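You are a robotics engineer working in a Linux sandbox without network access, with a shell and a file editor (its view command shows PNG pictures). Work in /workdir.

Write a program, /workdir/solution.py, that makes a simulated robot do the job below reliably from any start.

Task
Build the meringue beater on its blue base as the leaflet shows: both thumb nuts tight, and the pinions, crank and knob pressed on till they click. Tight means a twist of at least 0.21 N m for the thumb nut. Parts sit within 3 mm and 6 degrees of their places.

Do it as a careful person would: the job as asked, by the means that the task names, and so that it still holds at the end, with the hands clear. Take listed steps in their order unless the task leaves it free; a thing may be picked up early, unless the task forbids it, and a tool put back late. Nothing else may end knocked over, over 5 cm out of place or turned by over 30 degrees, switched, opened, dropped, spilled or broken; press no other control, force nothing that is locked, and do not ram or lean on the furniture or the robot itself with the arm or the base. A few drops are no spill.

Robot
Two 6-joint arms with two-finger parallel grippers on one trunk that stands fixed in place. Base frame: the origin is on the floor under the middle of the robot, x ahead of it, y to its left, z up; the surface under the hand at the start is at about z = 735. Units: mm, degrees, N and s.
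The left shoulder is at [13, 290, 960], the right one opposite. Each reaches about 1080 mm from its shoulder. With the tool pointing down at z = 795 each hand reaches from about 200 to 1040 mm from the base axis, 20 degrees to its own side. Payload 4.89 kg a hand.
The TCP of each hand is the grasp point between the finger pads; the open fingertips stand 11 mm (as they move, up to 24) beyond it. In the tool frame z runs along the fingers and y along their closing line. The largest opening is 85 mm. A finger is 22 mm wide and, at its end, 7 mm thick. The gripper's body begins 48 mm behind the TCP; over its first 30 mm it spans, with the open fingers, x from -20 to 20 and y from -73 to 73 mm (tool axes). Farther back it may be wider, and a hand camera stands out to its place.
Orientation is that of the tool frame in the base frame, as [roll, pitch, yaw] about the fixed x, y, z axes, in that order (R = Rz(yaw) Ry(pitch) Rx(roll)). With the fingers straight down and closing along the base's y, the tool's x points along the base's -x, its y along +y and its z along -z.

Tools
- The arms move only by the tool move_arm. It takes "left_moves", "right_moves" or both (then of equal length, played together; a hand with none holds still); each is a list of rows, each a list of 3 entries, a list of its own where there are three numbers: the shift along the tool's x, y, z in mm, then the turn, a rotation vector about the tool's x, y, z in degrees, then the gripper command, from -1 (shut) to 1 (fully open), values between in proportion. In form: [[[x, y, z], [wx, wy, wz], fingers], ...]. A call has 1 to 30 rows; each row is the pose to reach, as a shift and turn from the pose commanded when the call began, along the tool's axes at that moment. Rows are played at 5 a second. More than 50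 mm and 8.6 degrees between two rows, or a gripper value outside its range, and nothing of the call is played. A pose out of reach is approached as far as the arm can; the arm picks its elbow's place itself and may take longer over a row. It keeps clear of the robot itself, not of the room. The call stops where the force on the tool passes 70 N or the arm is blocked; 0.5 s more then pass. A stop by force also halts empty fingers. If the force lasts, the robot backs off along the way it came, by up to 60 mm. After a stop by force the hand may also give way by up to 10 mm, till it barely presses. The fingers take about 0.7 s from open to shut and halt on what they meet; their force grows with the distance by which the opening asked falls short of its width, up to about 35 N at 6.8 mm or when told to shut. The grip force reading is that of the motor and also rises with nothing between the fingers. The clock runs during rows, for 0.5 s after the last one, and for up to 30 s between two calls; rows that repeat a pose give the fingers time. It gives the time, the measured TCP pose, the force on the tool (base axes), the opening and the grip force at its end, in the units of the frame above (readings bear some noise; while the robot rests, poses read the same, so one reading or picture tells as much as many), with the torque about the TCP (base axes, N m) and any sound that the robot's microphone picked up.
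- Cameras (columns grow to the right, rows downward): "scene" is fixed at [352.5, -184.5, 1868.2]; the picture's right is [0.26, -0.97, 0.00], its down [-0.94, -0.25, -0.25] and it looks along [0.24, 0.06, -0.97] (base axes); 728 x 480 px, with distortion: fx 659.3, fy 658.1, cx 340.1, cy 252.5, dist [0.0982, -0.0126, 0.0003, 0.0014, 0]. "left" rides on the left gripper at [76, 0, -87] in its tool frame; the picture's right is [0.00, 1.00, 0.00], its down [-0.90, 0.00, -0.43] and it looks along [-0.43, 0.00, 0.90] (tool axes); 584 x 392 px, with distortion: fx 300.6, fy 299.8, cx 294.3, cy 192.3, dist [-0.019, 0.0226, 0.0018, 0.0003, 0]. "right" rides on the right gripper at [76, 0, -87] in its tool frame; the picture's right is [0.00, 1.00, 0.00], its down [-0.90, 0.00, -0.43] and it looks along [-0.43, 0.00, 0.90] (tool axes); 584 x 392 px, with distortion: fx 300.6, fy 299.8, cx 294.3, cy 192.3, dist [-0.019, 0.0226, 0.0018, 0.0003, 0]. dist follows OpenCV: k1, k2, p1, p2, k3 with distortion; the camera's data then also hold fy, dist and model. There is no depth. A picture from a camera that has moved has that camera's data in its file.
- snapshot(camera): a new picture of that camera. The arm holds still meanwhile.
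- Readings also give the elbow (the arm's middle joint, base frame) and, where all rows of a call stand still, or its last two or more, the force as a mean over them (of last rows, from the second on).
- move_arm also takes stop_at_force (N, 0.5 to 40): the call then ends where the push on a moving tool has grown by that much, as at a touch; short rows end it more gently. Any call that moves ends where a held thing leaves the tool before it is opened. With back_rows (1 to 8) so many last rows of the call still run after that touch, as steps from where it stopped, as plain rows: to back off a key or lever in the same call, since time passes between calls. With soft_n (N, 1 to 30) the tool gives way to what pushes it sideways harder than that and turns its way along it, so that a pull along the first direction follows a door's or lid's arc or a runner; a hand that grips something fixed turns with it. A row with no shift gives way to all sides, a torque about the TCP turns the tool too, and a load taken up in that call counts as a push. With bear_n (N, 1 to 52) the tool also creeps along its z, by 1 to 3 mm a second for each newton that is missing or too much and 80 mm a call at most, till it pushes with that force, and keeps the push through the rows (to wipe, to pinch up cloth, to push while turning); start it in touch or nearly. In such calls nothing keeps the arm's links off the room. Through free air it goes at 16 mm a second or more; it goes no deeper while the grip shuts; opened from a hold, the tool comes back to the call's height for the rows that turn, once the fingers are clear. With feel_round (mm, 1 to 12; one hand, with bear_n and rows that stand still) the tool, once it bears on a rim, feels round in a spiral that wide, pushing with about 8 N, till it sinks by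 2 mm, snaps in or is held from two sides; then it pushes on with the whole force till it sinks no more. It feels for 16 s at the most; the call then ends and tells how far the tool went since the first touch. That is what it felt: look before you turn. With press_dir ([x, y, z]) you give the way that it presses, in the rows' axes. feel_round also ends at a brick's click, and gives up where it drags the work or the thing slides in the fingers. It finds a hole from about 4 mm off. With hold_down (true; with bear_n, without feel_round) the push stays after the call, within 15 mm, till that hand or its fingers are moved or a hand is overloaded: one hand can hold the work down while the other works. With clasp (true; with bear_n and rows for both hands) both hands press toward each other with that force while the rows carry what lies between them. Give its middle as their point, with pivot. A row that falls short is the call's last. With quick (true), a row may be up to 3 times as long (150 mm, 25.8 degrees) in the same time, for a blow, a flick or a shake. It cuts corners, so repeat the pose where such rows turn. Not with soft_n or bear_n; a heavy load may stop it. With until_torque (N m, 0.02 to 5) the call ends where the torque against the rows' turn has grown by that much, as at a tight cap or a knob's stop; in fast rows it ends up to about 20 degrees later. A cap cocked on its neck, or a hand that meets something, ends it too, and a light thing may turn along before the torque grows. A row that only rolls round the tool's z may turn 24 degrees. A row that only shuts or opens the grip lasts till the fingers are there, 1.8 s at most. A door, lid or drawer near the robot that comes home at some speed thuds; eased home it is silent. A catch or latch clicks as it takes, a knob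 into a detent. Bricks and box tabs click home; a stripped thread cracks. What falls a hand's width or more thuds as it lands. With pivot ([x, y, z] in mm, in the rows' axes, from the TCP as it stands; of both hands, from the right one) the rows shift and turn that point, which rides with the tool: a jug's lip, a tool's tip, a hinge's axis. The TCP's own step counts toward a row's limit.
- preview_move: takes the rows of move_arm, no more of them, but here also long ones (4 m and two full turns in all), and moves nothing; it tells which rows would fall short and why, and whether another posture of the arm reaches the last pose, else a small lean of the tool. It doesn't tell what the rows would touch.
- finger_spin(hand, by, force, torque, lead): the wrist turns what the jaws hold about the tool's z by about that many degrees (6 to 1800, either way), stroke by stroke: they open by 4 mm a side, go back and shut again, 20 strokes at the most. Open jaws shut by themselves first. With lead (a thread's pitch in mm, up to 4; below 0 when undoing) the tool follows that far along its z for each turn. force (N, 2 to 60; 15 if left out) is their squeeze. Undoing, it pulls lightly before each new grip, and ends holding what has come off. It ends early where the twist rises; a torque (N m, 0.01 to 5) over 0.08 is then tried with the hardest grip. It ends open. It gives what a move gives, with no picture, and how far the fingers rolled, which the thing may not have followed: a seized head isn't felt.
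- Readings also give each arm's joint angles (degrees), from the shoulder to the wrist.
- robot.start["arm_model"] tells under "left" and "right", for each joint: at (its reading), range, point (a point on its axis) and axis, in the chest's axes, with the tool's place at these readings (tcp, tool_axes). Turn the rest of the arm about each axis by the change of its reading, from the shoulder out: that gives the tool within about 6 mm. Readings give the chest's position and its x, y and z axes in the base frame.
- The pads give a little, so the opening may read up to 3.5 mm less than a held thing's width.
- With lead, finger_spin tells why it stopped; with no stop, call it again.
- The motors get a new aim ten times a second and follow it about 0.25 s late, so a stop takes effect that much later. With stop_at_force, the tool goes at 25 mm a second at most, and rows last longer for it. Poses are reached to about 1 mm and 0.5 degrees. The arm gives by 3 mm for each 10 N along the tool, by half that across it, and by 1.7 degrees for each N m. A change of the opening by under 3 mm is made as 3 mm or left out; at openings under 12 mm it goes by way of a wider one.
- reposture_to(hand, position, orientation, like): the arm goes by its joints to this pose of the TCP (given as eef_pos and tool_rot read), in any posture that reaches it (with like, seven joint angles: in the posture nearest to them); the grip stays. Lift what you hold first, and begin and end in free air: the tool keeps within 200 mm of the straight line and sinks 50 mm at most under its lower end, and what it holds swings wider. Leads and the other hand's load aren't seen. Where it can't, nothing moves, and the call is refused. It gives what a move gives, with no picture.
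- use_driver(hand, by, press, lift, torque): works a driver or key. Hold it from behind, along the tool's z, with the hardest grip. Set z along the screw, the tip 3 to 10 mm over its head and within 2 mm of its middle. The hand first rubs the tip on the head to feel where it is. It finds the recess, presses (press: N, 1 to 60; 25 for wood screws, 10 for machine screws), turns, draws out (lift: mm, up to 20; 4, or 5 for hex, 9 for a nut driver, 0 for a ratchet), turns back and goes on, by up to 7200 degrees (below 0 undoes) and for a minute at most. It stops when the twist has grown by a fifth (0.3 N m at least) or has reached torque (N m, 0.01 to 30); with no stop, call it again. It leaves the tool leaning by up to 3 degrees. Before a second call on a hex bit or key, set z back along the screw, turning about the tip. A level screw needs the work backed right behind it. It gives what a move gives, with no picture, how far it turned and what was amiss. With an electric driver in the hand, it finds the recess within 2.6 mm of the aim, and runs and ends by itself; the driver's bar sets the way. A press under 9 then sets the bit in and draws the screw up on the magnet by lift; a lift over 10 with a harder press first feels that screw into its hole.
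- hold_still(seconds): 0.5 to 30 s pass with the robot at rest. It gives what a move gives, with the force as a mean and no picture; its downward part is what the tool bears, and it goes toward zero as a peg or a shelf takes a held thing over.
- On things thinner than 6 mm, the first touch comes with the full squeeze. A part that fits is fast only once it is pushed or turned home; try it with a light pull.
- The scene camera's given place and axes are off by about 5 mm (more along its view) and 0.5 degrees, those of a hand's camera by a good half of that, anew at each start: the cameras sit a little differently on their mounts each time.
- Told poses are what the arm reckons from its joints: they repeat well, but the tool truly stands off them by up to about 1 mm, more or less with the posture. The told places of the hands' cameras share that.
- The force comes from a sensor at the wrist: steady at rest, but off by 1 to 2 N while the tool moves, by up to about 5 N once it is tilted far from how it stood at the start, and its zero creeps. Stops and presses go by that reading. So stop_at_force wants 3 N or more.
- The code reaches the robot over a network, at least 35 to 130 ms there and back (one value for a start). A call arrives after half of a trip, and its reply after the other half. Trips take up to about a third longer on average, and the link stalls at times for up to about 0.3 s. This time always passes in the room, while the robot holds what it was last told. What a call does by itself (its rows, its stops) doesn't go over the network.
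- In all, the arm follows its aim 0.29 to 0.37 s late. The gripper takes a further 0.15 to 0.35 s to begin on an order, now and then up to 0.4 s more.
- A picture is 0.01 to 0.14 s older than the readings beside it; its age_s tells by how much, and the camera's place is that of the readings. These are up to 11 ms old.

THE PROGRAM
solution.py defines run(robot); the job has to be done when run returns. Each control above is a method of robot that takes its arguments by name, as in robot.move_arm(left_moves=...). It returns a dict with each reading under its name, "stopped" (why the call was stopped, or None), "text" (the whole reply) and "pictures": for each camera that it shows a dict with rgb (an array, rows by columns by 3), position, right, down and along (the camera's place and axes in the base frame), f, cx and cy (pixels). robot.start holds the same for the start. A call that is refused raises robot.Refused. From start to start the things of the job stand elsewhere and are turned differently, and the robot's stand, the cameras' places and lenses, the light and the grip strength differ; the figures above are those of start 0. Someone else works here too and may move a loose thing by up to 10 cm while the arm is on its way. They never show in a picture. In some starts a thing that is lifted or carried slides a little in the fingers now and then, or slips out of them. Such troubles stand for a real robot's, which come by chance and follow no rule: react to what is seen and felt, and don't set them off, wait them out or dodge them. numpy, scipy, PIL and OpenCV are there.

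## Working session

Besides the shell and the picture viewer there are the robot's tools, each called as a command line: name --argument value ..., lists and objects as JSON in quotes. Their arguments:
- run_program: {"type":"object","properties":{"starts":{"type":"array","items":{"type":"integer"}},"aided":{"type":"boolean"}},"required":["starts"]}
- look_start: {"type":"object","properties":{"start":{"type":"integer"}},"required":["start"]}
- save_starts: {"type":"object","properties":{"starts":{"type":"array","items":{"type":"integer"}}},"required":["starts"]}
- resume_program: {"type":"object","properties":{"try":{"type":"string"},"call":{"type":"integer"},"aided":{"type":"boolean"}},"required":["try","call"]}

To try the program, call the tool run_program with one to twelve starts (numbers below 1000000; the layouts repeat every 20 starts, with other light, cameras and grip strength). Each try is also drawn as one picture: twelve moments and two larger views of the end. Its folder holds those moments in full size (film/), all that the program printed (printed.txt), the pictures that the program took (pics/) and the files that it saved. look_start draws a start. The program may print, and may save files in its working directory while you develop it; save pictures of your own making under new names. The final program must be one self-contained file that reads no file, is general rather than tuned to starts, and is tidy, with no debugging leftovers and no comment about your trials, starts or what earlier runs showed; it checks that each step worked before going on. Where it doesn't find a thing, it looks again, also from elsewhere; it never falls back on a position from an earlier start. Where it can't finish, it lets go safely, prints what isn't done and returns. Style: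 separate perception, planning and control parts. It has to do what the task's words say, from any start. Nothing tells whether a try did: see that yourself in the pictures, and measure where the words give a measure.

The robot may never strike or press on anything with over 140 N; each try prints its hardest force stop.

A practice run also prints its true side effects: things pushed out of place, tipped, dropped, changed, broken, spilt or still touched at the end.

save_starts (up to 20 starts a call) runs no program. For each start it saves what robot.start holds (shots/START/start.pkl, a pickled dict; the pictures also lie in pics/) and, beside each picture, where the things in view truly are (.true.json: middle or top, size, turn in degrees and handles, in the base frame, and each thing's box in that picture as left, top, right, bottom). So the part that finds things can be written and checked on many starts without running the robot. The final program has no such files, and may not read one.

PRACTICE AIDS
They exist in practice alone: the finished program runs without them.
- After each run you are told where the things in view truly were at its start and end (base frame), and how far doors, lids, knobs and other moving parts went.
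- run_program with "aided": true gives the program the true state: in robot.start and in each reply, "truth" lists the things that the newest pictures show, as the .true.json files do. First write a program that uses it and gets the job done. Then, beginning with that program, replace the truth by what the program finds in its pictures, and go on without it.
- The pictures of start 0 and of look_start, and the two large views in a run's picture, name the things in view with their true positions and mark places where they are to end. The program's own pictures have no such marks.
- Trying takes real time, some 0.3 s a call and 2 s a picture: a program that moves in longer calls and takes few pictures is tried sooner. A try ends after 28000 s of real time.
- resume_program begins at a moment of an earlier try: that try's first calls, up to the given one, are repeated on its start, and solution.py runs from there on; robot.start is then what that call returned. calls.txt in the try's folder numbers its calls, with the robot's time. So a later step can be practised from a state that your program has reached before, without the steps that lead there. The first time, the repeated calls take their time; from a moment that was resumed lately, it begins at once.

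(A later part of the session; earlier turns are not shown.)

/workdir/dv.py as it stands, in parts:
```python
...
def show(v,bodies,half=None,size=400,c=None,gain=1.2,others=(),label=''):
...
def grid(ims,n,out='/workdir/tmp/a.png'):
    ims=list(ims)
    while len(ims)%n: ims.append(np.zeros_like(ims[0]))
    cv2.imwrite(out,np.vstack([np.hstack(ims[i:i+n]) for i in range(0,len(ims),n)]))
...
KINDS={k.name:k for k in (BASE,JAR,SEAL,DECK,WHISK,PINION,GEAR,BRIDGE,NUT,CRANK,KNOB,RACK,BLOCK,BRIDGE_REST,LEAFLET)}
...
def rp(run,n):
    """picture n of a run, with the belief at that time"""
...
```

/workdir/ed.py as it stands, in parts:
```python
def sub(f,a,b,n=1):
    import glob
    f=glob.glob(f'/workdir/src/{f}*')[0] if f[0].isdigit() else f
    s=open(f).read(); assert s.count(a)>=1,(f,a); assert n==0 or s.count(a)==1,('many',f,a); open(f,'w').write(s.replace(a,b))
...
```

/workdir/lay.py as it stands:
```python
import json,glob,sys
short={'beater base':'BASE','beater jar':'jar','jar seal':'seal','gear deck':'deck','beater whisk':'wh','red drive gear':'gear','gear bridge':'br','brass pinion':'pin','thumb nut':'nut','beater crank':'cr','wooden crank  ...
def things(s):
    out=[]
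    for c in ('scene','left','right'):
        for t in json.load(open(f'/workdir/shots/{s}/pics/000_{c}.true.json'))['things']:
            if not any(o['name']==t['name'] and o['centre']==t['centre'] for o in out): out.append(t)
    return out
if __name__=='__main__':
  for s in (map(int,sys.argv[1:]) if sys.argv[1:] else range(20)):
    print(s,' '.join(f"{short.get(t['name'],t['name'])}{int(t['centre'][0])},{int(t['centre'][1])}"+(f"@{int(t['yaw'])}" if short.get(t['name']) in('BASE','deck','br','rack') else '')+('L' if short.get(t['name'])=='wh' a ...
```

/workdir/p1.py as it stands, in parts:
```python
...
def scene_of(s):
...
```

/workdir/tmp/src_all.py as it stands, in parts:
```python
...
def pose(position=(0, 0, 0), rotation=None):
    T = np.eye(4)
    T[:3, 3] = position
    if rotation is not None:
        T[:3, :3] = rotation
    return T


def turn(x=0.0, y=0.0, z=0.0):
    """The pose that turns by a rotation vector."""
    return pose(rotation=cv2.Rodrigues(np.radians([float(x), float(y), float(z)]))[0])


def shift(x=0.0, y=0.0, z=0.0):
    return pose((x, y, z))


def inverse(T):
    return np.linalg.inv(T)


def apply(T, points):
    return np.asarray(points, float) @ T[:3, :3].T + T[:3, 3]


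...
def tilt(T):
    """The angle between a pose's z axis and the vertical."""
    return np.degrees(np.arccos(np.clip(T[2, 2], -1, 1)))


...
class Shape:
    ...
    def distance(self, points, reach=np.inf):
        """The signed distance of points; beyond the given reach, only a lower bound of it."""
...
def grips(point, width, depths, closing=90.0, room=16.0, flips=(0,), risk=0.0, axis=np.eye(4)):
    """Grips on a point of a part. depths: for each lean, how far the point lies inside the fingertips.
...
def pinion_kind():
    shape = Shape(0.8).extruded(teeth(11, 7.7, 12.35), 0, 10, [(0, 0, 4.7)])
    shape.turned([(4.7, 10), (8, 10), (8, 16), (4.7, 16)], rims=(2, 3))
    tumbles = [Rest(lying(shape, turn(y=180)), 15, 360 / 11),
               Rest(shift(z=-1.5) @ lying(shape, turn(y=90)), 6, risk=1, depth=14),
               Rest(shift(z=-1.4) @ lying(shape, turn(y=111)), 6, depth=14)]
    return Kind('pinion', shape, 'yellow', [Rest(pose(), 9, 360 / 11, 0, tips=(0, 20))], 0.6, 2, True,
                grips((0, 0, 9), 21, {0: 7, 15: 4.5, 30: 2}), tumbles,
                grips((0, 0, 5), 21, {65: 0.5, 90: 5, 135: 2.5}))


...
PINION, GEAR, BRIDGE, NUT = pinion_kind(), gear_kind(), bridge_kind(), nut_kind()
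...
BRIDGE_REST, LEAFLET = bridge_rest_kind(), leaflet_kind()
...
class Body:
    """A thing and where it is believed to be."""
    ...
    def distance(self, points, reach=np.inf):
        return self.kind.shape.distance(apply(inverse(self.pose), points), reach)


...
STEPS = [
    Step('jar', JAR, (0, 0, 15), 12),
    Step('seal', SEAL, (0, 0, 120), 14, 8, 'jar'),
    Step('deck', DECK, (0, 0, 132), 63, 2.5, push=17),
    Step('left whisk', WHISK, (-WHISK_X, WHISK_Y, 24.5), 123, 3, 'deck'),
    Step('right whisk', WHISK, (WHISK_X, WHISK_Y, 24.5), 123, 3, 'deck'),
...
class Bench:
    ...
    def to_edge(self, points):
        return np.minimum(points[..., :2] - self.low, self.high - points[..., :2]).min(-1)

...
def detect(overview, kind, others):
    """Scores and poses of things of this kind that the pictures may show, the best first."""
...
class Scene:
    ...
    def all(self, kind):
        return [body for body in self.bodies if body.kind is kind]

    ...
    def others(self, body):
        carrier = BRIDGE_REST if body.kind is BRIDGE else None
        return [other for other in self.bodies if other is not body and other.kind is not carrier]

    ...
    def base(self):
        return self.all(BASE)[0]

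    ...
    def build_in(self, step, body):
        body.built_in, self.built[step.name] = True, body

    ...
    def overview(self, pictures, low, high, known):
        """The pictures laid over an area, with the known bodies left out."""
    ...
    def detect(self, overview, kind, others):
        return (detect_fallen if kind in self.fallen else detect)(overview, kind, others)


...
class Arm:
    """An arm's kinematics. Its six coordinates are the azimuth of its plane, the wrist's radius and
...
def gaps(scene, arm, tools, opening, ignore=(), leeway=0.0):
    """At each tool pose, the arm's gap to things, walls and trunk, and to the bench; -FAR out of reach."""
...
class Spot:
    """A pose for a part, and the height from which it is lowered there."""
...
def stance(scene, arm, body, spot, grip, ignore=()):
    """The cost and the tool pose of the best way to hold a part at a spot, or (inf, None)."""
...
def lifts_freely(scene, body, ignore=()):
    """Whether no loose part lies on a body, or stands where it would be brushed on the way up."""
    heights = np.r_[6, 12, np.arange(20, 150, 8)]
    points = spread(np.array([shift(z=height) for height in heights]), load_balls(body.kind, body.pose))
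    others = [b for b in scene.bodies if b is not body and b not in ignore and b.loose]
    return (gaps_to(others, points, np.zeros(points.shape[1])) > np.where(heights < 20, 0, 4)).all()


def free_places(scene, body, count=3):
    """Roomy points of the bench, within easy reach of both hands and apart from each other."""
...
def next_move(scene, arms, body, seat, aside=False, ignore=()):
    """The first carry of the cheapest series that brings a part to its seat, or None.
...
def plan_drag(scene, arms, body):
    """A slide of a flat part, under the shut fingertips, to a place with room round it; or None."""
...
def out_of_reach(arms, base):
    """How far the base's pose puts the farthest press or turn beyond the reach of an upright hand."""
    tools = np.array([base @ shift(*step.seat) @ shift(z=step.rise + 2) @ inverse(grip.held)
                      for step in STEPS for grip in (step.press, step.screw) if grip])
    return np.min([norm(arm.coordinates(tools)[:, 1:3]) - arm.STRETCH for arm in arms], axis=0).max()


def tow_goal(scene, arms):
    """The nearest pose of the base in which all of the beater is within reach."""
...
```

```bash
cd /workdir && cat dv.py | head -60 && cat > t5.py <<'EOF'
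from p1 import *
arms=[Arm(1),Arm(-1)]
import random
def upto(s,kind):
    sc,_=scene_of(s)
    if out_of_reach(arms,sc.base.pose)>0: sc.base.pose=tow_goal(sc,arms)
    for st in STEPS:
        if st.kind is kind: return sc,st
        b=[b for b in sc.all(st.kind) if not b.built_in][0]; b.pose=sc.seat(st); sc.build_in(st,b)
def chain(sc,st,b):
    out=''
    for k in range(5):
        seat=Spot(sc.seat(st),st.rise,seat=True)
        m=next_move(sc,arms,b,seat)
        if m is None: return out+' NONE'
        out+=f" {'LR'[m.arm.side<0]}{m.grip.lean}c{m.cost:.0f}"+('>seat' if m.spot.seat else f'>t{tilt(m.spot.pose):.0f}')
        if m.spot.seat: return out
        c,place=stance(sc,m.arm,b,m.spot,m.grip)
        b.pose=place@m.grip.held if m.spot.settled is None else m.spot.settled
    return out+' LOOP'
if __name__=='__main__':
  kind=KINDS[sys.argv[1]]
  for s in map(int,sys.argv[2:]):
    rng=random.Random(s)
    for rest in kind.rests[1:]+kind.tumbles:
        sc,st=upto(s,kind); sc.fallen={kind}; b=[b for b in sc.all(kind) if b.loose][0]; t=time.time()
        for _ in range(200):
            p=(rng.uniform(400,850),rng.uniform(-350,350),735); T=shift(*p)@turn(z=rng.uniform(0,360))@rest.pose
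            if min(o.distance(apply(T,kind.shape.skin)).min() for o in sc.others(b))>8: break
        b.pose=T
        print(s,kind.name,f't{tilt(rest.pose):.0f} at {p[0]:.0f},{p[1]:.0f} gap {min(o.distance(apply(T,kind.shape.skin)).min() for o in sc.others(b)):.0f}',chain(sc,st,b),f'{time.time()-t:.0f}s',flush=True)
EOF
(python3 t5.py pinion 0 3 7 > tmp/o1.txt 2>&1 &  (python3 t5.py nut 0 3 7; python3 t5.py seal 0 3 7) > tmp/o2.txt 2>&1; wait); cat tmp/o1.txt tmp/o2.txt
```

```text
"""dev: load the sources + drawing helpers"""
import os; os.environ.setdefault('OMP_NUM_THREADS','1'); os.environ.setdefault('OPENBLAS_NUM_THREADS','1')
import pickle, glob, time, json, build
_src=build.source(); open('/workdir/tmp/src_all.py','w').write(_src)
exec(compile(_src,'/workdir/tmp/src_all.py','exec'))
np.set_printoptions(precision=2,suppress=True,linewidth=170)
def tool_of(s,h): return pose(s[h+'_eef_pos'],Rotation.from_euler('xyz',s[h+'_tool_rot'],degrees=True).as_matrix())
def load_views(files):
    R=[pickle.load(open(f,'rb')) for f in files]; out=[]; M={}
    for h in ('left','right'):
        sh=[r['pictures'][h] for r in R if h in r['pictures'] and r['state'][h+'_width']>84]
        if sh: M[h]=find_mount(sh)[0]
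    for f,r in zip(files,R):
        h,p=list(r['pictures'].items())[0]; T=tool_of(r['state'],h)
        v=Picture(p,T,M[h],r['state'][h+'_width']); v.name=f.split('/')[-1][:-4]; v.truth=r.get('truth'); v.hand=h; out.append(v)
    return out
def show(v,bodies,half=None,size=400,c=None,gain=1.2,others=(),label=''):
    if half is None:
        s=-size/v.height; M=np.array([[s,0,-s*v.width],[0,s,size]]); dims=(int(-s*v.width),size)
    else:
        c=bodies[0].middle if c is None else np.array(c,float); u=v.project(c); d=(c-v.eye)@v.camera[:3,2]
        s=-size/(2*half*v.data['f']/d); M=np.array([[s,0,size/2-s*u[0]],[0,s,size/2-s*u[1]]]); dims=(size,size)
    im=np.clip(cv2.warpAffine(v.data['rgb'][:,:,::-1],M,dims,flags=cv2.INTER_CUBIC)*gain,0,255).astype(np.uint8)
    for b in bodies:
        P,_=outline_in(v,b.kind,b.pose,[o for o in list(bodies)+list(others) if o is not b],2000)
        for q in v.project(apply(b.pose,P))*s+M[:,2]: cv2.circle(im,tuple(np.round(q*8).astype(int)),6,(0,255,0),-1,cv2.LINE_AA,3)
    cv2.putText(im,getattr(v,'name','')+' '+label,(3,14),0,0.45,(0,255,255),1)
    return im
def grid(ims,n,out='/workdir/tmp/a.png'):
    ims=list(ims)
    while len(ims)%n: ims.append(np.zeros_like(ims[0]))
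    cv2.imwrite(out,np.vstack([np.hstack(ims[i:i+n]) for i in range(0,len(ims),n)]))
def pv(f):
    r=pickle.load(open(f if f.endswith('.pkl') else f+'.pkl','rb')); h,p=list(r['pictures'].items())[0]; T=tool_of(r['state'],h)
    v=Picture(p,T,inverse(T)@r['camera'],r['state'][h+'_width']); v.name=f.split('/')[-1]; v.hand=h; v.tool=T; return v
def last(): return sorted(glob.glob('/workdir/runs/*'))[-1]+'/'
def survey_views(s):
    d=glob.glob(f'/workdir/runs/01[12]_start{20+s}')[0]
    return load_views([f'{d}/{h}{k}.pkl' for h in ('left','right') for k in range(3)])
def ortho(V,level,area,cell=1.0):
    x,y=np.meshgrid(np.arange(area[2],area[0],-cell),np.arange(area[3],area[1],-cell),indexing='ij'); P=np.dstack([x,y,np.full_like(x,735+level)]); out=[]
    for v in V:
        px=v.project(P); out.append(np.clip(v.sample(v.image,px)*v.contains(px)[...,None]*1.1,0,255).astype(np.uint8)[...,::-1])
    return out
KINDS={k.name:k for k in (BASE,JAR,SEAL,DECK,WHISK,PINION,GEAR,BRIDGE,NUT,CRANK,KNOB,RACK,BLOCK,BRIDGE_REST,LEAFLET)}
def saved_bodies(s): return [Body(KINDS[n],T) for n,T in pickle.load(open(f'/workdir/tmp/scene{s}.pkl','rb'))[2]]
def rp(run,n):
    """picture n of a run, with the belief at that time"""
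    d=glob.glob(f'/workdir/runs/*{run}')[-1] if not run.startswith('/') else run
    d=sorted(glob.glob(f'/workdir/runs/*{run}'))[-1]
    r=pickle.load(open(f'{d}/p{n:03d}.pkl','rb')); data=dict(r['data'],rgb=cv2.imdecode(r['png'],1))
    v=Picture(data,r['tool'],r['mount'],r['width']); v.name=f'p{n}'; v.truth=r['truth']; v.hand=r['hand']; v.held=r['held']; v.t=r['t']
    sc=Scene(); sc.bench=Bench(*r['bench']); sc.bodies=[Body(KINDS[k],T,b) for k,T,b in r['bodies']]; sc.built={k:sc.bodies[i] for k,i in r['built'].items()}
    v.scene=sc; v.load=None if r['load'] is None else sc.bodies[r['load']]
    return v
0 pinion t180 at 780,181 gap 35  NONE 13s
0 pinion t90 at 527,179 gap 22  NONE 13s
0 pinion t111 at 513,287 gap 116  NONE 13s
3 pinion t180 at 507,31 gap 37  NONE 13s
3 pinion t90 at 672,88 gap 25  NONE 14s
3 pinion t111 at 406,236 gap 73  NONE 14s
7 pinion t180 at 546,-244 gap 40  NONE 14s
7 pinion t90 at 433,25 gap 167  NONE 14s
7 pinion t111 at 426,5 gap 154  NONE 14s
0 nut t180 at 780,181 gap 31  L135c30>t90 L30c14>seat 9s
0 nut t90 at 517,8 gap 87  L45c19>t0 L0c7>seat 5s
0 nut t40 at 527,179 gap 22  L30c13>seat 5s
3 nut t180 at 507,31 gap 93  R135c28>t90 L30c14>seat 9s
3 nut t90 at 672,88 gap 26  L45c23>t0 L0c7>seat 6s
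3 nut t40 at 406,236 gap 168  L30c10>seat 1s
7 nut t180 at 546,-244 gap 37  L135c30>t90 R30c15>seat 9s
7 nut t90 at 433,25 gap 167  L90c25>t90 R30c15>seat 9s
7 nut t40 at 426,5 gap 150  R15c11>seat 5s
0 seal t180 at 517,8 gap 14  R125c23>t70 L0c8>seat 7s
3 seal t180 at 406,236 gap 34  R125c23>t70 L0c8>seat 7s
7 seal t180 at 433,25 gap 99  L125c22>t70 R0c8>seat 8s
```

```bash
cd /workdir && cat > t6.py <<'EOF'
from t5 import *
kind=PINION; sc,st=upto(3,kind); sc.fallen={kind}; b=[b for b in sc.all(kind) if b.loose][0]
sc.bodies=[x for x in sc.bodies if not x.loose or x is b]
p=free_places(sc,b)[0]; print(p)
for rest in kind.rests+kind.tumbles:
  for tip in rest.tips:
    b.pose=shift(*p)@rest.pose@shift(z=-apply(turn(x=tip), kind.shape.skin)[:, 2].min()) @ turn(x=tip)
    out=[]
    for g in kind.grips+kind.turning:
        c,tool=stance(sc,arms[0],b,Spot(b.pose),g)
        tools=np.array([b.pose@turn(z=s) for s in range(0,360,15)])@inverse(g.held); tools=tools[tools[:,2,2]<-0.4]
        bg=gaps(sc,arms[0],tools,g.width,[b])[1].max() if len(tools) else -99
        out.append(f'{g.lean}:{c:.0f}/{bg:.1f}')
    print(f't{tilt(b.pose):.0f}',lifts_freely(sc,b),out)
EOF
python3 t6.py
```

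```text
[500.   0. 735.]
t0 True ['0:0/2.0', '15:1/1.8', '15:2/1.8', '30:2/1.8', '30:2/1.8', '65:inf/-47.0', '65:inf/-10.9', '90:inf/-99.0', '90:inf/-99.0', '135:inf/-99.0', '135:inf/-99.0']
t20 True ['0:2/2.2', '15:1/7.1', '15:1/7.1', '30:1/8.7', '30:1/8.7', '65:inf/0.7', '65:inf/0.7', '90:inf/-99.0', '90:inf/-99.0', '135:inf/-99.0', '135:inf/-99.0']
t180 True ['0:inf/-99.0', '15:inf/-99.0', '15:inf/-99.0', '30:inf/-99.0', '30:inf/-99.0', '65:inf/-99.0', '65:inf/-99.0', '90:inf/-99.0', '90:inf/-99.0', '135:3/1.5', '135:2/1.5']
t90 True ['0:inf/-99.0', '15:inf/-99.0', '15:inf/-99.0', '30:inf/-60.0', '30:inf/-60.0', '65:6/5.7', '65:inf/5.7', '90:0/5.9', '90:2/5.9', '135:3/1.3', '135:4/1.3']
t111 True ['0:inf/-99.0', '15:inf/-99.0', '15:inf/-99.0', '30:inf/-99.0', '30:inf/-99.0', '65:inf/3.7', '65:inf/3.7', '90:3/3.3', '90:inf/3.3', '135:2/5.2', '135:2/5.2']
```

```bash
cd /workdir && cat ed.py && python3 - <<'EOF'
from ed import *
sub('20',"grips((0, 0, 5), 21, {65: 0.5, 90: 5, 135: 2.5}))","grips((0, 0, 6), 21, {65: 0.5}) + grips((0, 0, 5), 21, {90: 5, 135: 2.5}))")
EOF
(python3 t5.py pinion 0 3 > tmp/o1.txt 2>&1 &  python3 t5.py pinion 7 9 > tmp/o2.txt 2>&1; wait); cat tmp/o1.txt tmp/o2.txt; grep -h DROP runs/020_*/log.txt | cut -c1-230 | grep -i -E "bridge|jar|deck|crank|whisk" | sed -e 's/lean [0-9]* from//' | awk '{$1="";print}' | cut -c1-190
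```

```text
def sub(f,a,b,n=1):
    import glob
    f=glob.glob(f'/workdir/src/{f}*')[0] if f[0].isdigit() else f
    s=open(f).read(); assert s.count(a)>=1,(f,a); assert n==0 or s.count(a)==1,('many',f,a); open(f,'w').write(s.replace(a,b))
def between(f,a,b,new):
    """replace from the start of a up to (not including) b; b=None: to the end"""
    import glob
    f=glob.glob(f'/workdir/src/{f}*')[0] if f[0].isdigit() else f
    s=open(f).read(); i=s.index(a); j=len(s) if b is None else s.index(b,i+1); open(f,'w').write(s[:i]+new+s[j:])
0 pinion t180 at 780,181 gap 35  L135c33>t90 L65c18>t20 R0c6>seat 28s
0 pinion t90 at 527,179 gap 22  L65c21>t20 L0c6>seat 15s
0 pinion t111 at 513,287 gap 116  L90c29>t90 L65c18>t20 R0c6>seat 28s
3 pinion t180 at 507,31 gap 37  L135c33>t90 R65c19>t20 L0c6>seat 29s
3 pinion t90 at 672,88 gap 25  L65c20>t20 L0c6>seat 15s
3 pinion t111 at 406,236 gap 73  R135c32>t90 L65c18>t20 L0c6>seat 29s
7 pinion t180 at 546,-244 gap 40  R135c32>t90 L65c18>t20 R0c6>seat 30s
7 pinion t90 at 433,25 gap 167  L65c18>t20 R0c6>seat 15s
7 pinion t111 at 426,5 gap 154  L65c20>t20 R0c6>seat 15s
9 pinion t180 at 608,-89 gap 26  L135c33>t90 L65c18>t20 R0c6>seat 28s
9 pinion t90 at 790,-345 gap 49  R65c19>t20 R0c6>seat 15s
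9 pinion t111 at 804,-293 gap 55  R65c21>t20 R0c6>seat 15s
 DROP bridge t0 [ 615.7 -298.6] at [ 671.7 -196.5 975.4] p11-16 FOUND [ 666.5 -261.6 745. ] t17 TRUE [([666.0, -261.0, 744.0], 15)] thud
 DROP crank t90 [569.5 -52.3] at [ 386.8 -175.2 978.5] p48-51 LOST TRUE [([-28.0, -335.0, 13.0], 0)] thud, thud
 DROP no move deck
 DROP no move bridge
 DROP no move deck
 DROP whisk t0 [490.4 217.2] at [ 591.6 127.8 1040.4] p88-93 FOUND [563. 157.9 805.2] t0 TRUE [([563.0, 158.0, 805.0], 0), ([695.0, 372.0, 805.0], 0)] thud
 DROP whisk t0 [695.7 372.2] at [ 695.6 371.3 1008.3] p97-102 FOUND [643. 288.2 753.5] t87 TRUE [] thud
 DROP jar t0 [513.2 370.8] at [ 629.1 232.7 1025.6] p106-109 LOST TRUE [([419.0, 417.0, 785.0], 90)] thud
 DROP bridge t0 [ 730.9 -289.5] at [ 758.9 -197.2 975.1] p9-14 FOUND [ 681.5 -279.8 738.3] t0 TRUE [([681.0, -280.0, 741.0], 8)] thud
 DROP crank t90 [ 570.9 -354.8] at [ 559.5 -320.3 979.4] p48-51 LOST TRUE [([484.0, -457.0, 748.0], 0)] thud
 DROP deck t0 [ 840.3 -284.6] at [786.9 -83.1 987.1] p78-83 LOST TRUE [([809.0, -145.0, 763.0], 12)] thud
 DROP no move bridge
 DROP whisk t0 [707.9 385. ] at [ 773.8 101.1 1039.8] p106-111 FOUND [846.8 89.6 753.1] t87 TRUE [([847.0, 90.0, 753.0], 87), ([697.0, 286.0, 805.0], 0)] thud, thud
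 DROP whisk t0 [697. 286.1] at [ 761.8 51.9 1040.5] p115-120 FOUND [807.6 92.8 752.7] t87 TRUE [([808.0, 93.0, 753.0], 87), ([859.0, 90.0, 753.0], 87)] thud, thud
 DROP jar t0 [700. 138.] at [ 699.4 138.3 1009.5] p124-127 LOST TRUE [([581.0, 189.0, 785.0], 90)] thud
 DROP bridge t0 [ 715. -299.6] at [ 733.4 -271.6 975.9] p9-12 LOST TRUE [([708.0, -310.0, 775.0], 90)] thud
 DROP crank t90 [ 618.2 -359.8] at [ 616.9 -351.9 977.7] p38-41 LOST TRUE [] None
 DROP deck t0 [ 835.7 -302.7] at [ 839.1 -281.7 987.8] p66-67 FOUND [ 820.7 -289.5 751.6] t0 TRUE [([821.0, -289.0, 752.0], 0)] thud
 DROP deck t0 [ 820.6 -289.7] at [ 823.5 -281.2 987.3] p89-90 FOUND [ 812.3 -291.6 751.6] t0 TRUE [([812.0, -291.0, 752.0], 0)] thud
 DROP whisk t0 [607.7 337.7] at [ 639.8 302.7 1040.2] p94-99 FOUND [607.7 339. 805.3] t0 TRUE [([607.0, 339.0, 805.0], 0), ([670.0, -36.0, 753.0], 87)] thud
 DROP no move whisk
 DROP jar t0 [523.8 70.8] at [ 643.4 21.9 1026.5] p103-106 LOST TRUE [([452.0, 33.0, 785.0], 90)] thud
 DROP bridge t0 [ 614.8 -290.1] at [ 634.9 -256.9 974.2] p9-10 FOUND [ 624.3 -274.5 753.9] t0 TRUE [([624.0, -274.0, 754.0], 0)] thud
 DROP crank t90 [ 478.1 -317. ] at [ 463.1 -356.5 814.5] p40-45 FOUND [ 362.6 -271.7 748.1] t0 TRUE [([362.0, -272.0, 748.0], 0)] None
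 DROP deck t0 [ 738.3 -295.3] at [679.9 -54.7 969.3] p72-75 LOST TRUE [([759.0, -103.0, 762.0], 159)] None
 DROP bridge t0 [ 624.3 -274.4] at [692.3 -59. 974.7] p79-82 LOST TRUE [([612.0, -123.0, 753.0], 12)] thud
 DROP crank t0 [ 361.8 -272.8] at [ 495.8 -249.9 976.1] p109-112 LOST TRUE [([598.0, -202.0, 747.0], 92)] thud
 DROP whisk t0 [464. 276.4] at [ 545.2 206.1 1038.9] p121-126 FOUND [586.1 199.1 753.2] t87 TRUE [([586.0, 199.0, 753.0], 87), ([669.0, 191.0, 805.0], 0)] thud, thud
 DROP whisk t0 [668.8 191.6] at [ 667.1 190.2 1023. ] p130-131 FOUND [669.5 191.6 805.5] t0 TRUE [([669.0, 191.0, 805.0], 0), ([586.0, 199.0, 753.0], 87)] thud
 DROP jar t0 [467.6 53.5] at [ 529.7 20.7 1027.1] p135-138 LOST TRUE [([312.0, 3.0, 785.0], 90)] thud
```

```bash
cd /workdir && for f in runs/01[4-9]_*/log.txt; do grep -H -E "slipped out|left the tool" $f | grep TROUBLE | cut -c1-120; done; ls -d runs/01[4-9]_* | wc -l; grep -c TROUBLE runs/01[89]_*/log.txt; grep -h TROUBLE runs/01[89]_*/log.txt | cut -c8-100 | sort | uniq -c | sort -rn
```

```text
runs/014_start11/log.txt: 820.0 TROUBLE the pinion slipped out of the fingers
runs/017_start8/log.txt: 545.7 TROUBLE the seal slipped out of the fingers
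runs/017_start8/log.txt:1535.7 TROUBLE the crank slipped out of the fingers
runs/017_start8/log.txt:1640.2 TROUBLE the crank slipped out of the fingers
runs/018_start2/log.txt:1081.3 TROUBLE the crank slipped out of the fingers
runs/018_start2/log.txt:1145.0 TROUBLE the crank slipped out of the fingers
runs/018_start8/log.txt: 613.1 TROUBLE the pinion slipped out of the fingers
runs/019_start104/log.txt: 528.7 TROUBLE the bridge slipped out of the fingers
runs/019_start105/log.txt: 303.4 TROUBLE the whisk slipped out of the fingers
runs/019_start112/log.txt: 519.3 TROUBLE the bridge slipped out of the fingers
25
runs/018_start1/log.txt:0
runs/018_start13/log.txt:0
runs/018_start2/log.txt:2
runs/018_start8/log.txt:2
runs/019_start104/log.txt:11
runs/019_start105/log.txt:2
runs/019_start106/log.txt:0
runs/019_start107/log.txt:1
runs/019_start109/log.txt:0
runs/019_start110/log.txt:0
runs/019_start112/log.txt:11
runs/019_start114/log.txt:1
     18 TROUBLE the bridge cannot be found or taken
      2 TROUBLE the crank slipped out of the fingers
      2 TROUBLE the bridge slipped out of the fingers
      1 TROUBLE the whisk slipped out of the fingers
      1 TROUBLE the pinion slipped out of the fingers
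      1 TROUBLE the knob does not go in
      1 TROUBLE the jar has moved
      1 TROUBLE the fingertips missed the knob
      1 TROUBLE the fingers missed the bridge
      1 TROUBLE the fingers met something on their way in
      1 TROUBLE the bridge cannot be taken that way
```

```bash
cd /workdir && sed -n 150,294p src/35_survey.py
```

```text
    gap = np.min([body.distance(np.c_[x.ravel(), y.ravel(), np.full(x.size, rest.level + dz)], 1.0)
                  for dz in np.linspace(-2, rest.depth, 3 + int(rest.depth / 4))], 0)
    apart = cv2.distanceTransform((gap >= 0.4).reshape(x.shape).astype(np.uint8), cv2.DIST_L2, 5) * CELL
    inside, around = apart <= halo / 2, (apart > halo + 2.5) & (apart < halo + 9)
    return (inside / inside.sum() - around / around.sum()).astype(np.float32)


def candidates(overview, kind, rest, count):
    """Poses at which the colours suggest a thing that rests in the given way, with their scores."""
    plane, _ = overview.plane(kind.colour, rest.level, rest.floor)
    weights = stencil(kind, rest)
    middle = (len(weights) - 1) / 2
    step = np.clip(np.degrees(3.5 / middle), 4, 20)
    turns = np.arange(0, rest.period, step) if rest.period > 60 else [0]
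    best, angle = np.full((2, *plane.shape), -1, np.float32), np.zeros((2, *plane.shape))
    for degrees in turns:
        turned = cv2.warpAffine(weights, cv2.getRotationMatrix2D((middle, middle), -degrees, 1), weights.shape)
        score, half = cv2.filter2D(plane, -1, turned, borderType=cv2.BORDER_REPLICATE), int(degrees >= 180)
        angle[half][score > best[half]] = degrees
        best[half] = np.maximum(best[half], score)
    found, apart = [], max(9, int(middle / 2.5))
    for _ in range(count):
        half, row, column = np.unravel_index(best.argmax(), best.shape)
        T = shift(*overview.point(row, column), BENCH_Z) @ turn(z=angle[half, row, column]) @ rest.pose
        found.append((float(best.max()), T))
        best[half, max(row - apart, 0):row + apart + 1, max(column - apart, 0):column + apart + 1] = -1
    return found


def nearest_pictures(pictures, body, others, count=3):
    """The pictures that show most of a body."""
    skin = apply(body.pose, body.kind.shape.skin[::len(body.kind.shape.skin) // 40 + 1])
    worth = np.array([picture.visible(skin, others).mean() / norm(picture.eye - body.middle) for picture in pictures])
    return [pictures[i] for i in np.argsort(-worth)[:count] if worth[i] > 0.25 * worth.max()]


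def resting_freedom(kind, T):
    """How far a thing that rests on the bench may be off a pose. A lying whisk may be propped up."""
    return np.array([4, 4, 1, 3, 3, 6] if kind is WHISK and tilt(T) > 20 else [4, 4, 0.15, 0.1, 0.1, 6])


def settle(kind, T, pictures, others, radius=6.0, turns=(0,), spins=(0,)):
    """The pose near T at which a thing on the bench best fits the pictures, and its support."""
    fits = []
    for guess in search(kind, T, pictures, others, radius, turns, spins, keep=2):
        fitted = fit([Body(kind, guess)], pictures, resting_freedom(kind, T), others) @ guess
        fits.append((support(kind, fitted, pictures, others), fitted))
    return max(fits, key=lambda result: result[0])


def propped(kind, T, pictures, others):
    """The same for a thing that lies aslant on another one. Its support is docked for that freedom,
    the more so the smaller it is, and where nothing is known to hold it up."""
    low, high = kind.shape.bounds
    slant, options = np.degrees(np.arcsin(np.minimum(15 / (high - low)[:2], 0.4))), [(0, T)]
    for angles in ((0, 0), (slant[1], 0), (-slant[1], 0), (0, slant[0]), (0, -slant[0])):
        guess = T @ about(kind.shape.middle, turn(*angles))
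        guess = shift(z=BENCH_Z - apply(guess, kind.shape.skin)[:, 2].min()) @ guess if any(angles) else guess
        guess = search(kind, guess, pictures, others, 6)[0]
        guess = fit([Body(kind, guess)], pictures, np.array([4, 4, 5, 5, 5, 6]), others, (6, 4, 3, 2, 1.5, 1.5)) @ guess
        skin = apply(guess, kind.shape.skin)
        held_up = any(other.distance(skin, 3).min() < 2.5 for other in others)
        if skin[:, 2].min() > BENCH_Z - 2:
            options.append((support(kind, guess, pictures, others) - (3 if held_up else 10) / kind.shape.size, guess))
    return max(options, key=lambda option: option[0])


def overlaps(body, others):
    """Whether a body would lie in another one, or under the leaning leaflet."""
    for other in others:
        if other.kind is LEAFLET and other.distance(body.middle + np.outer(np.arange(0, 270, 10), UP)).min() < 14:
            return True
        for a, b in ((body, other), (other, body)):
            if (b.distance(apply(a.pose, a.kind.shape.skin), 0) < 0.5).mean() > 0.12:
                return True
    return False


def doubts(kind, rest):
    """How far off its colours may place a resting thing: a radius, level turns, and spins about its axis."""
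    if kind.colour == 'rough':
        return 10, np.arange(0, rest.period or 1, 20), (0,)
    if rest.period <= 60:
        return 6, np.arange(0, rest.period or 1, 4), (0,)
    if kind is GEAR:
        return 8, np.arange(-40, 41, 8), np.arange(0, 60, 4)
    if kind in (PINION, NUT):
        return 6, np.arange(0, 360, 15), np.arange(0, kind.rests[0].period or 1, 8)
    span = np.degrees(16 / (len(stencil(kind, rest)) * CELL))
    return 6, np.linspace(-span, span, 5), (0,)


def detect(overview, kind, others):
    """Scores and poses of things of this kind that the pictures may show, the best first."""
    rough = [(score, T, rest) for rest in kind.rests for score, T in candidates(overview, kind, rest, 6)]
    rough = sorted((item for item in rough if not overlaps(Body(kind, item[1]), others)), key=lambda item: -item[0])
    found = []
    for score, T, rest in rough[:8]:
        pictures = nearest_pictures(overview.pictures, Body(kind, T), others)
        if not pictures or score < 0.5 * rough[0][0] and sum(total > kind.sure for total, _ in found) >= kind.count:
            continue
        backing, T = settle(kind, T, pictures, others, *doubts(kind, rest))
        found.append((score + backing, T))
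    return sorted(found, key=lambda item: -item[0])


def detect_fallen(overview, kind, others):
    """The same for a kind that may lie any way up, on the base's plate, or aslant on something."""
    def on_plate(body):
        return any(other.distance(np.array([[*body.middle[:2], BENCH_Z + PLATE_Z]]))[0] < 2
                   for other in others if other.kind is BASE)

    def merit(result):
        return result[0] + colour_share(kind, result[1], pictures, others) / 2

    rough = [(score, Body(kind, T), rest) for rest in kind.landings for score, T in candidates(overview, kind, rest, 4)]
    rough = [(score, body, rest) for score, body, rest in rough if not rest.floor or on_plate(body)]
    found = []
    while rough and len(found) < 4:
        score, first, _ = max(rough, key=lambda item: item[0])
        here = [item for item in rough if norm(item[1].middle - first.middle) < 10 + kind.shape.size / 3]
        rough = [item for item in rough if item not in here and item[0] > 0.25 * score]
        pictures = nearest_pictures(overview.pictures, first, others)
        if pictures:
            fits = [settle(kind, body.pose, pictures, others, *doubts(kind, rest)) for _, body, rest in here]
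            fits = sorted(fits, key=merit)[-2:]
            backing, T = max(fits + [propped(kind, T, pictures, others) for _, T in fits], key=merit)
            found.append((min(score, colour_share(kind, T, pictures, others) + 0.2) + backing, T))
    return sorted(found, key=lambda item: -item[0])


def front_evidence(base, pictures, others):
    """Above zero where the white FRONT label shows on the base's -y side, below zero on the other."""
    x, y = (grid.ravel() for grid in np.meshgrid(np.arange(-36, 36.1, 1.5), np.arange(58, 62.6, 1.5)))
    evidence = 0.0
    for side in (-1, 1):
        points, contrasts = apply(base.pose, np.c_[x, side * y, np.full(len(x), 15.0)]), []
        for picture in pictures:
            seen = picture.visible(points, [base] + others)
            red = np.log(picture.sample(picture.image, picture.project(points)[None])[0, :, 0] + 6)
            text, plain = red[seen & (np.abs(x) < 14)], red[seen & (np.abs(x) > 21)]
            if min(len(text), len(plain)) > 30:
                contrasts.append(text.mean() - np.median(plain))
        evidence -= side * (np.median(contrasts) - 0.12 if contrasts else 0)
    return evidence
```

```bash
cd /workdir && cat > t7.py <<'EOF'
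from dv import *
arms=[Arm(1),Arm(-1)]
for run,n in (('020_start124',16),('020_start126',14),('020_start132',82),('019_start104',75),('019_start112',66)):
    V=[rp(run,k) for k in (n-1,n)]; sc=V[-1].scene; sc.fallen={BRIDGE}
    if not sc.all(BRIDGE): sc.bodies.append(Body(BRIDGE,pose()))
    b=sc.all(BRIDGE)[0]; c=np.array([t['centre'] for v in V for t in v.truth if t['name']=='gear bridge'][-1]); others=sc.others(b)
    r=sc.detect(sc.overview(V,c[:2]-200,c[:2]+200,others),BRIDGE,others); b.pose=r[0][1]
    print(run,n,round(r[0][0],2),b.middle-c,tilt(b.pose),'rest',[x.pose[:3,3] for x in sc.all(BRIDGE_REST)])
    print('  stance',[stance(sc,a,b,Spot(b.pose),BRIDGE.drag)[0] for a in arms],'grips',[round(min(stance(sc,a,b,Spot(b.pose),g)[0] for a in arms),1) for g in BRIDGE.grips])
    print('  gaps',[(o.kind.name,round(o.distance(apply(b.pose,b.kind.shape.skin)).min(),1)) for o in sc.bodies if o is not b and o.distance(apply(b.pose,b.kind.shape.skin)).min()<30],'edge',sc.bench.to_edge(apply(b.pose,b.kind.shape.skin)).min())
    m=plan_drag(sc,arms,b); print('  drag',m and (m.spot.pose-b.pose)[:3,3])
EOF
python3 t7.py
```

```text
020_start124 16 1.81 [ 0.48 -0.54  0.95] 16.7621725369431 rest [array([ 604.04, -300.12,  735.04])]
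  stance [np.float64(2.3325944765090965), np.float64(1.8595292379785218)] grips [inf, inf, inf, inf, inf, inf, inf, inf]
  gaps [('deck', np.float64(1.1)), ('bridge rest', np.float64(13.1))] edge 272.8491000445942
  drag None
020_start126 14 1.75 [ 0.47  0.17 -2.69] 0.02523142521760861 rest [array([ 719.24, -289.53,  734.89])]
  stance [inf, np.float64(1.2641491944625405)] grips [inf, inf, inf, inf, inf, inf, inf, inf]
  gaps [('block', np.float64(-0.6)), ('bridge rest', np.float64(-1.0))] edge 255.80097503920206
  drag None
020_start132 82 1.5 [-0.09  0.38  0.26] 12.285876323862443 rest [array([ 603.08, -289.61,  735.11])]
  stance [np.float64(2.3001175736428108), np.float64(1.717751001444101)] grips [np.float64(8.1), np.float64(6.4), np.float64(9.4), np.float64(7.7), np.float64(9.0), np.float64(6.4), np.float64(5.4), np.float64(5.0)]
  gaps [('base', np.float64(2.3)), ('block', np.float64(4.0)), ('bridge rest', np.float64(2.6))] edge 360.327629329782
  drag [-38.3   32.14   0.  ]
019_start104 75 1.8 [0.55 0.32 0.37] 0.033627824942628705 rest [array([ 688.2 , -164.44,  734.99])]
  stance [np.float64(8.22059036393366), np.float64(8.006801735329606)] grips [inf, inf, inf, inf, inf, inf, inf, inf]
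  gaps [('base', np.float64(6.6)), ('bridge rest', np.float64(-1.6))] edge 296.47195107905384
  drag [  20.84 -118.18    0.  ]
019_start112 66 1.84 [-0.01  0.34  0.42] 0.04775746727901658 rest [array([ 629.47, -265.52,  735.  ])]
  stance [np.float64(9.388934616276565), np.float64(7.924567327078868)] grips [inf, inf, inf, inf, inf, inf, inf, inf]
  gaps [('base', np.float64(27.1)), ('bridge rest', np.float64(-1.6))] edge 250.81500274059795
  drag [ -20.84 -118.18    0.  ]
```

```bash
cd /workdir && cat > tmp/x.py <<'EOF'
from dv import *
ims=[]
for run,n in (('020_start124',16),('020_start126',14),('020_start132',82),('019_start104',75),('019_start112',66),('020_start129',12)):
    v=rp(run,n); ims.append(show(v,v.scene.all(BRIDGE_REST),size=330,label=run))
grid(ims,3)
EOF
PYTHONPATH=. python3 tmp/x.py
```

```text
Traceback (most recent call last):
  File "/workdir/tmp/x.py", line 1, in <module>
    from dv import *
  File "/workdir/dv.py", line 5, in <module>
    exec(compile(_src,'/workdir/tmp/src_all.py','exec'))
    ~~~~^^^^^^^^^^^^^^^^^^^^^^^^^^^^^^^^^^^^^^^^^^^^^^^^
  File "/workdir/tmp/src_all.py", line 9, in <module>
    import cv2
ModuleNotFoundError: No module named 'cv2'
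```

View /workdir/tmp/a.png

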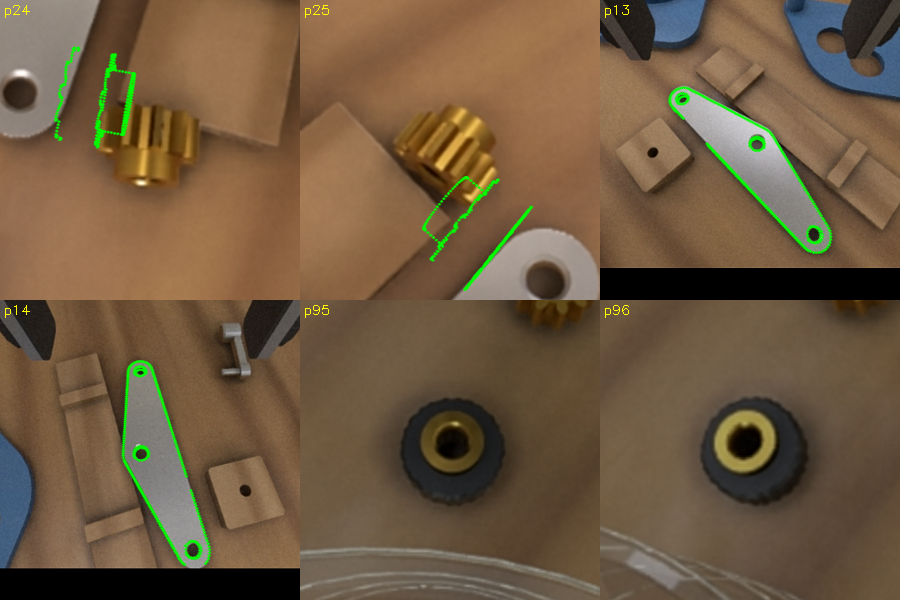

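```bash
cd /workdir && cp tmp/x.py x1.py && python3 x1.py
```

```text
(no output)
```

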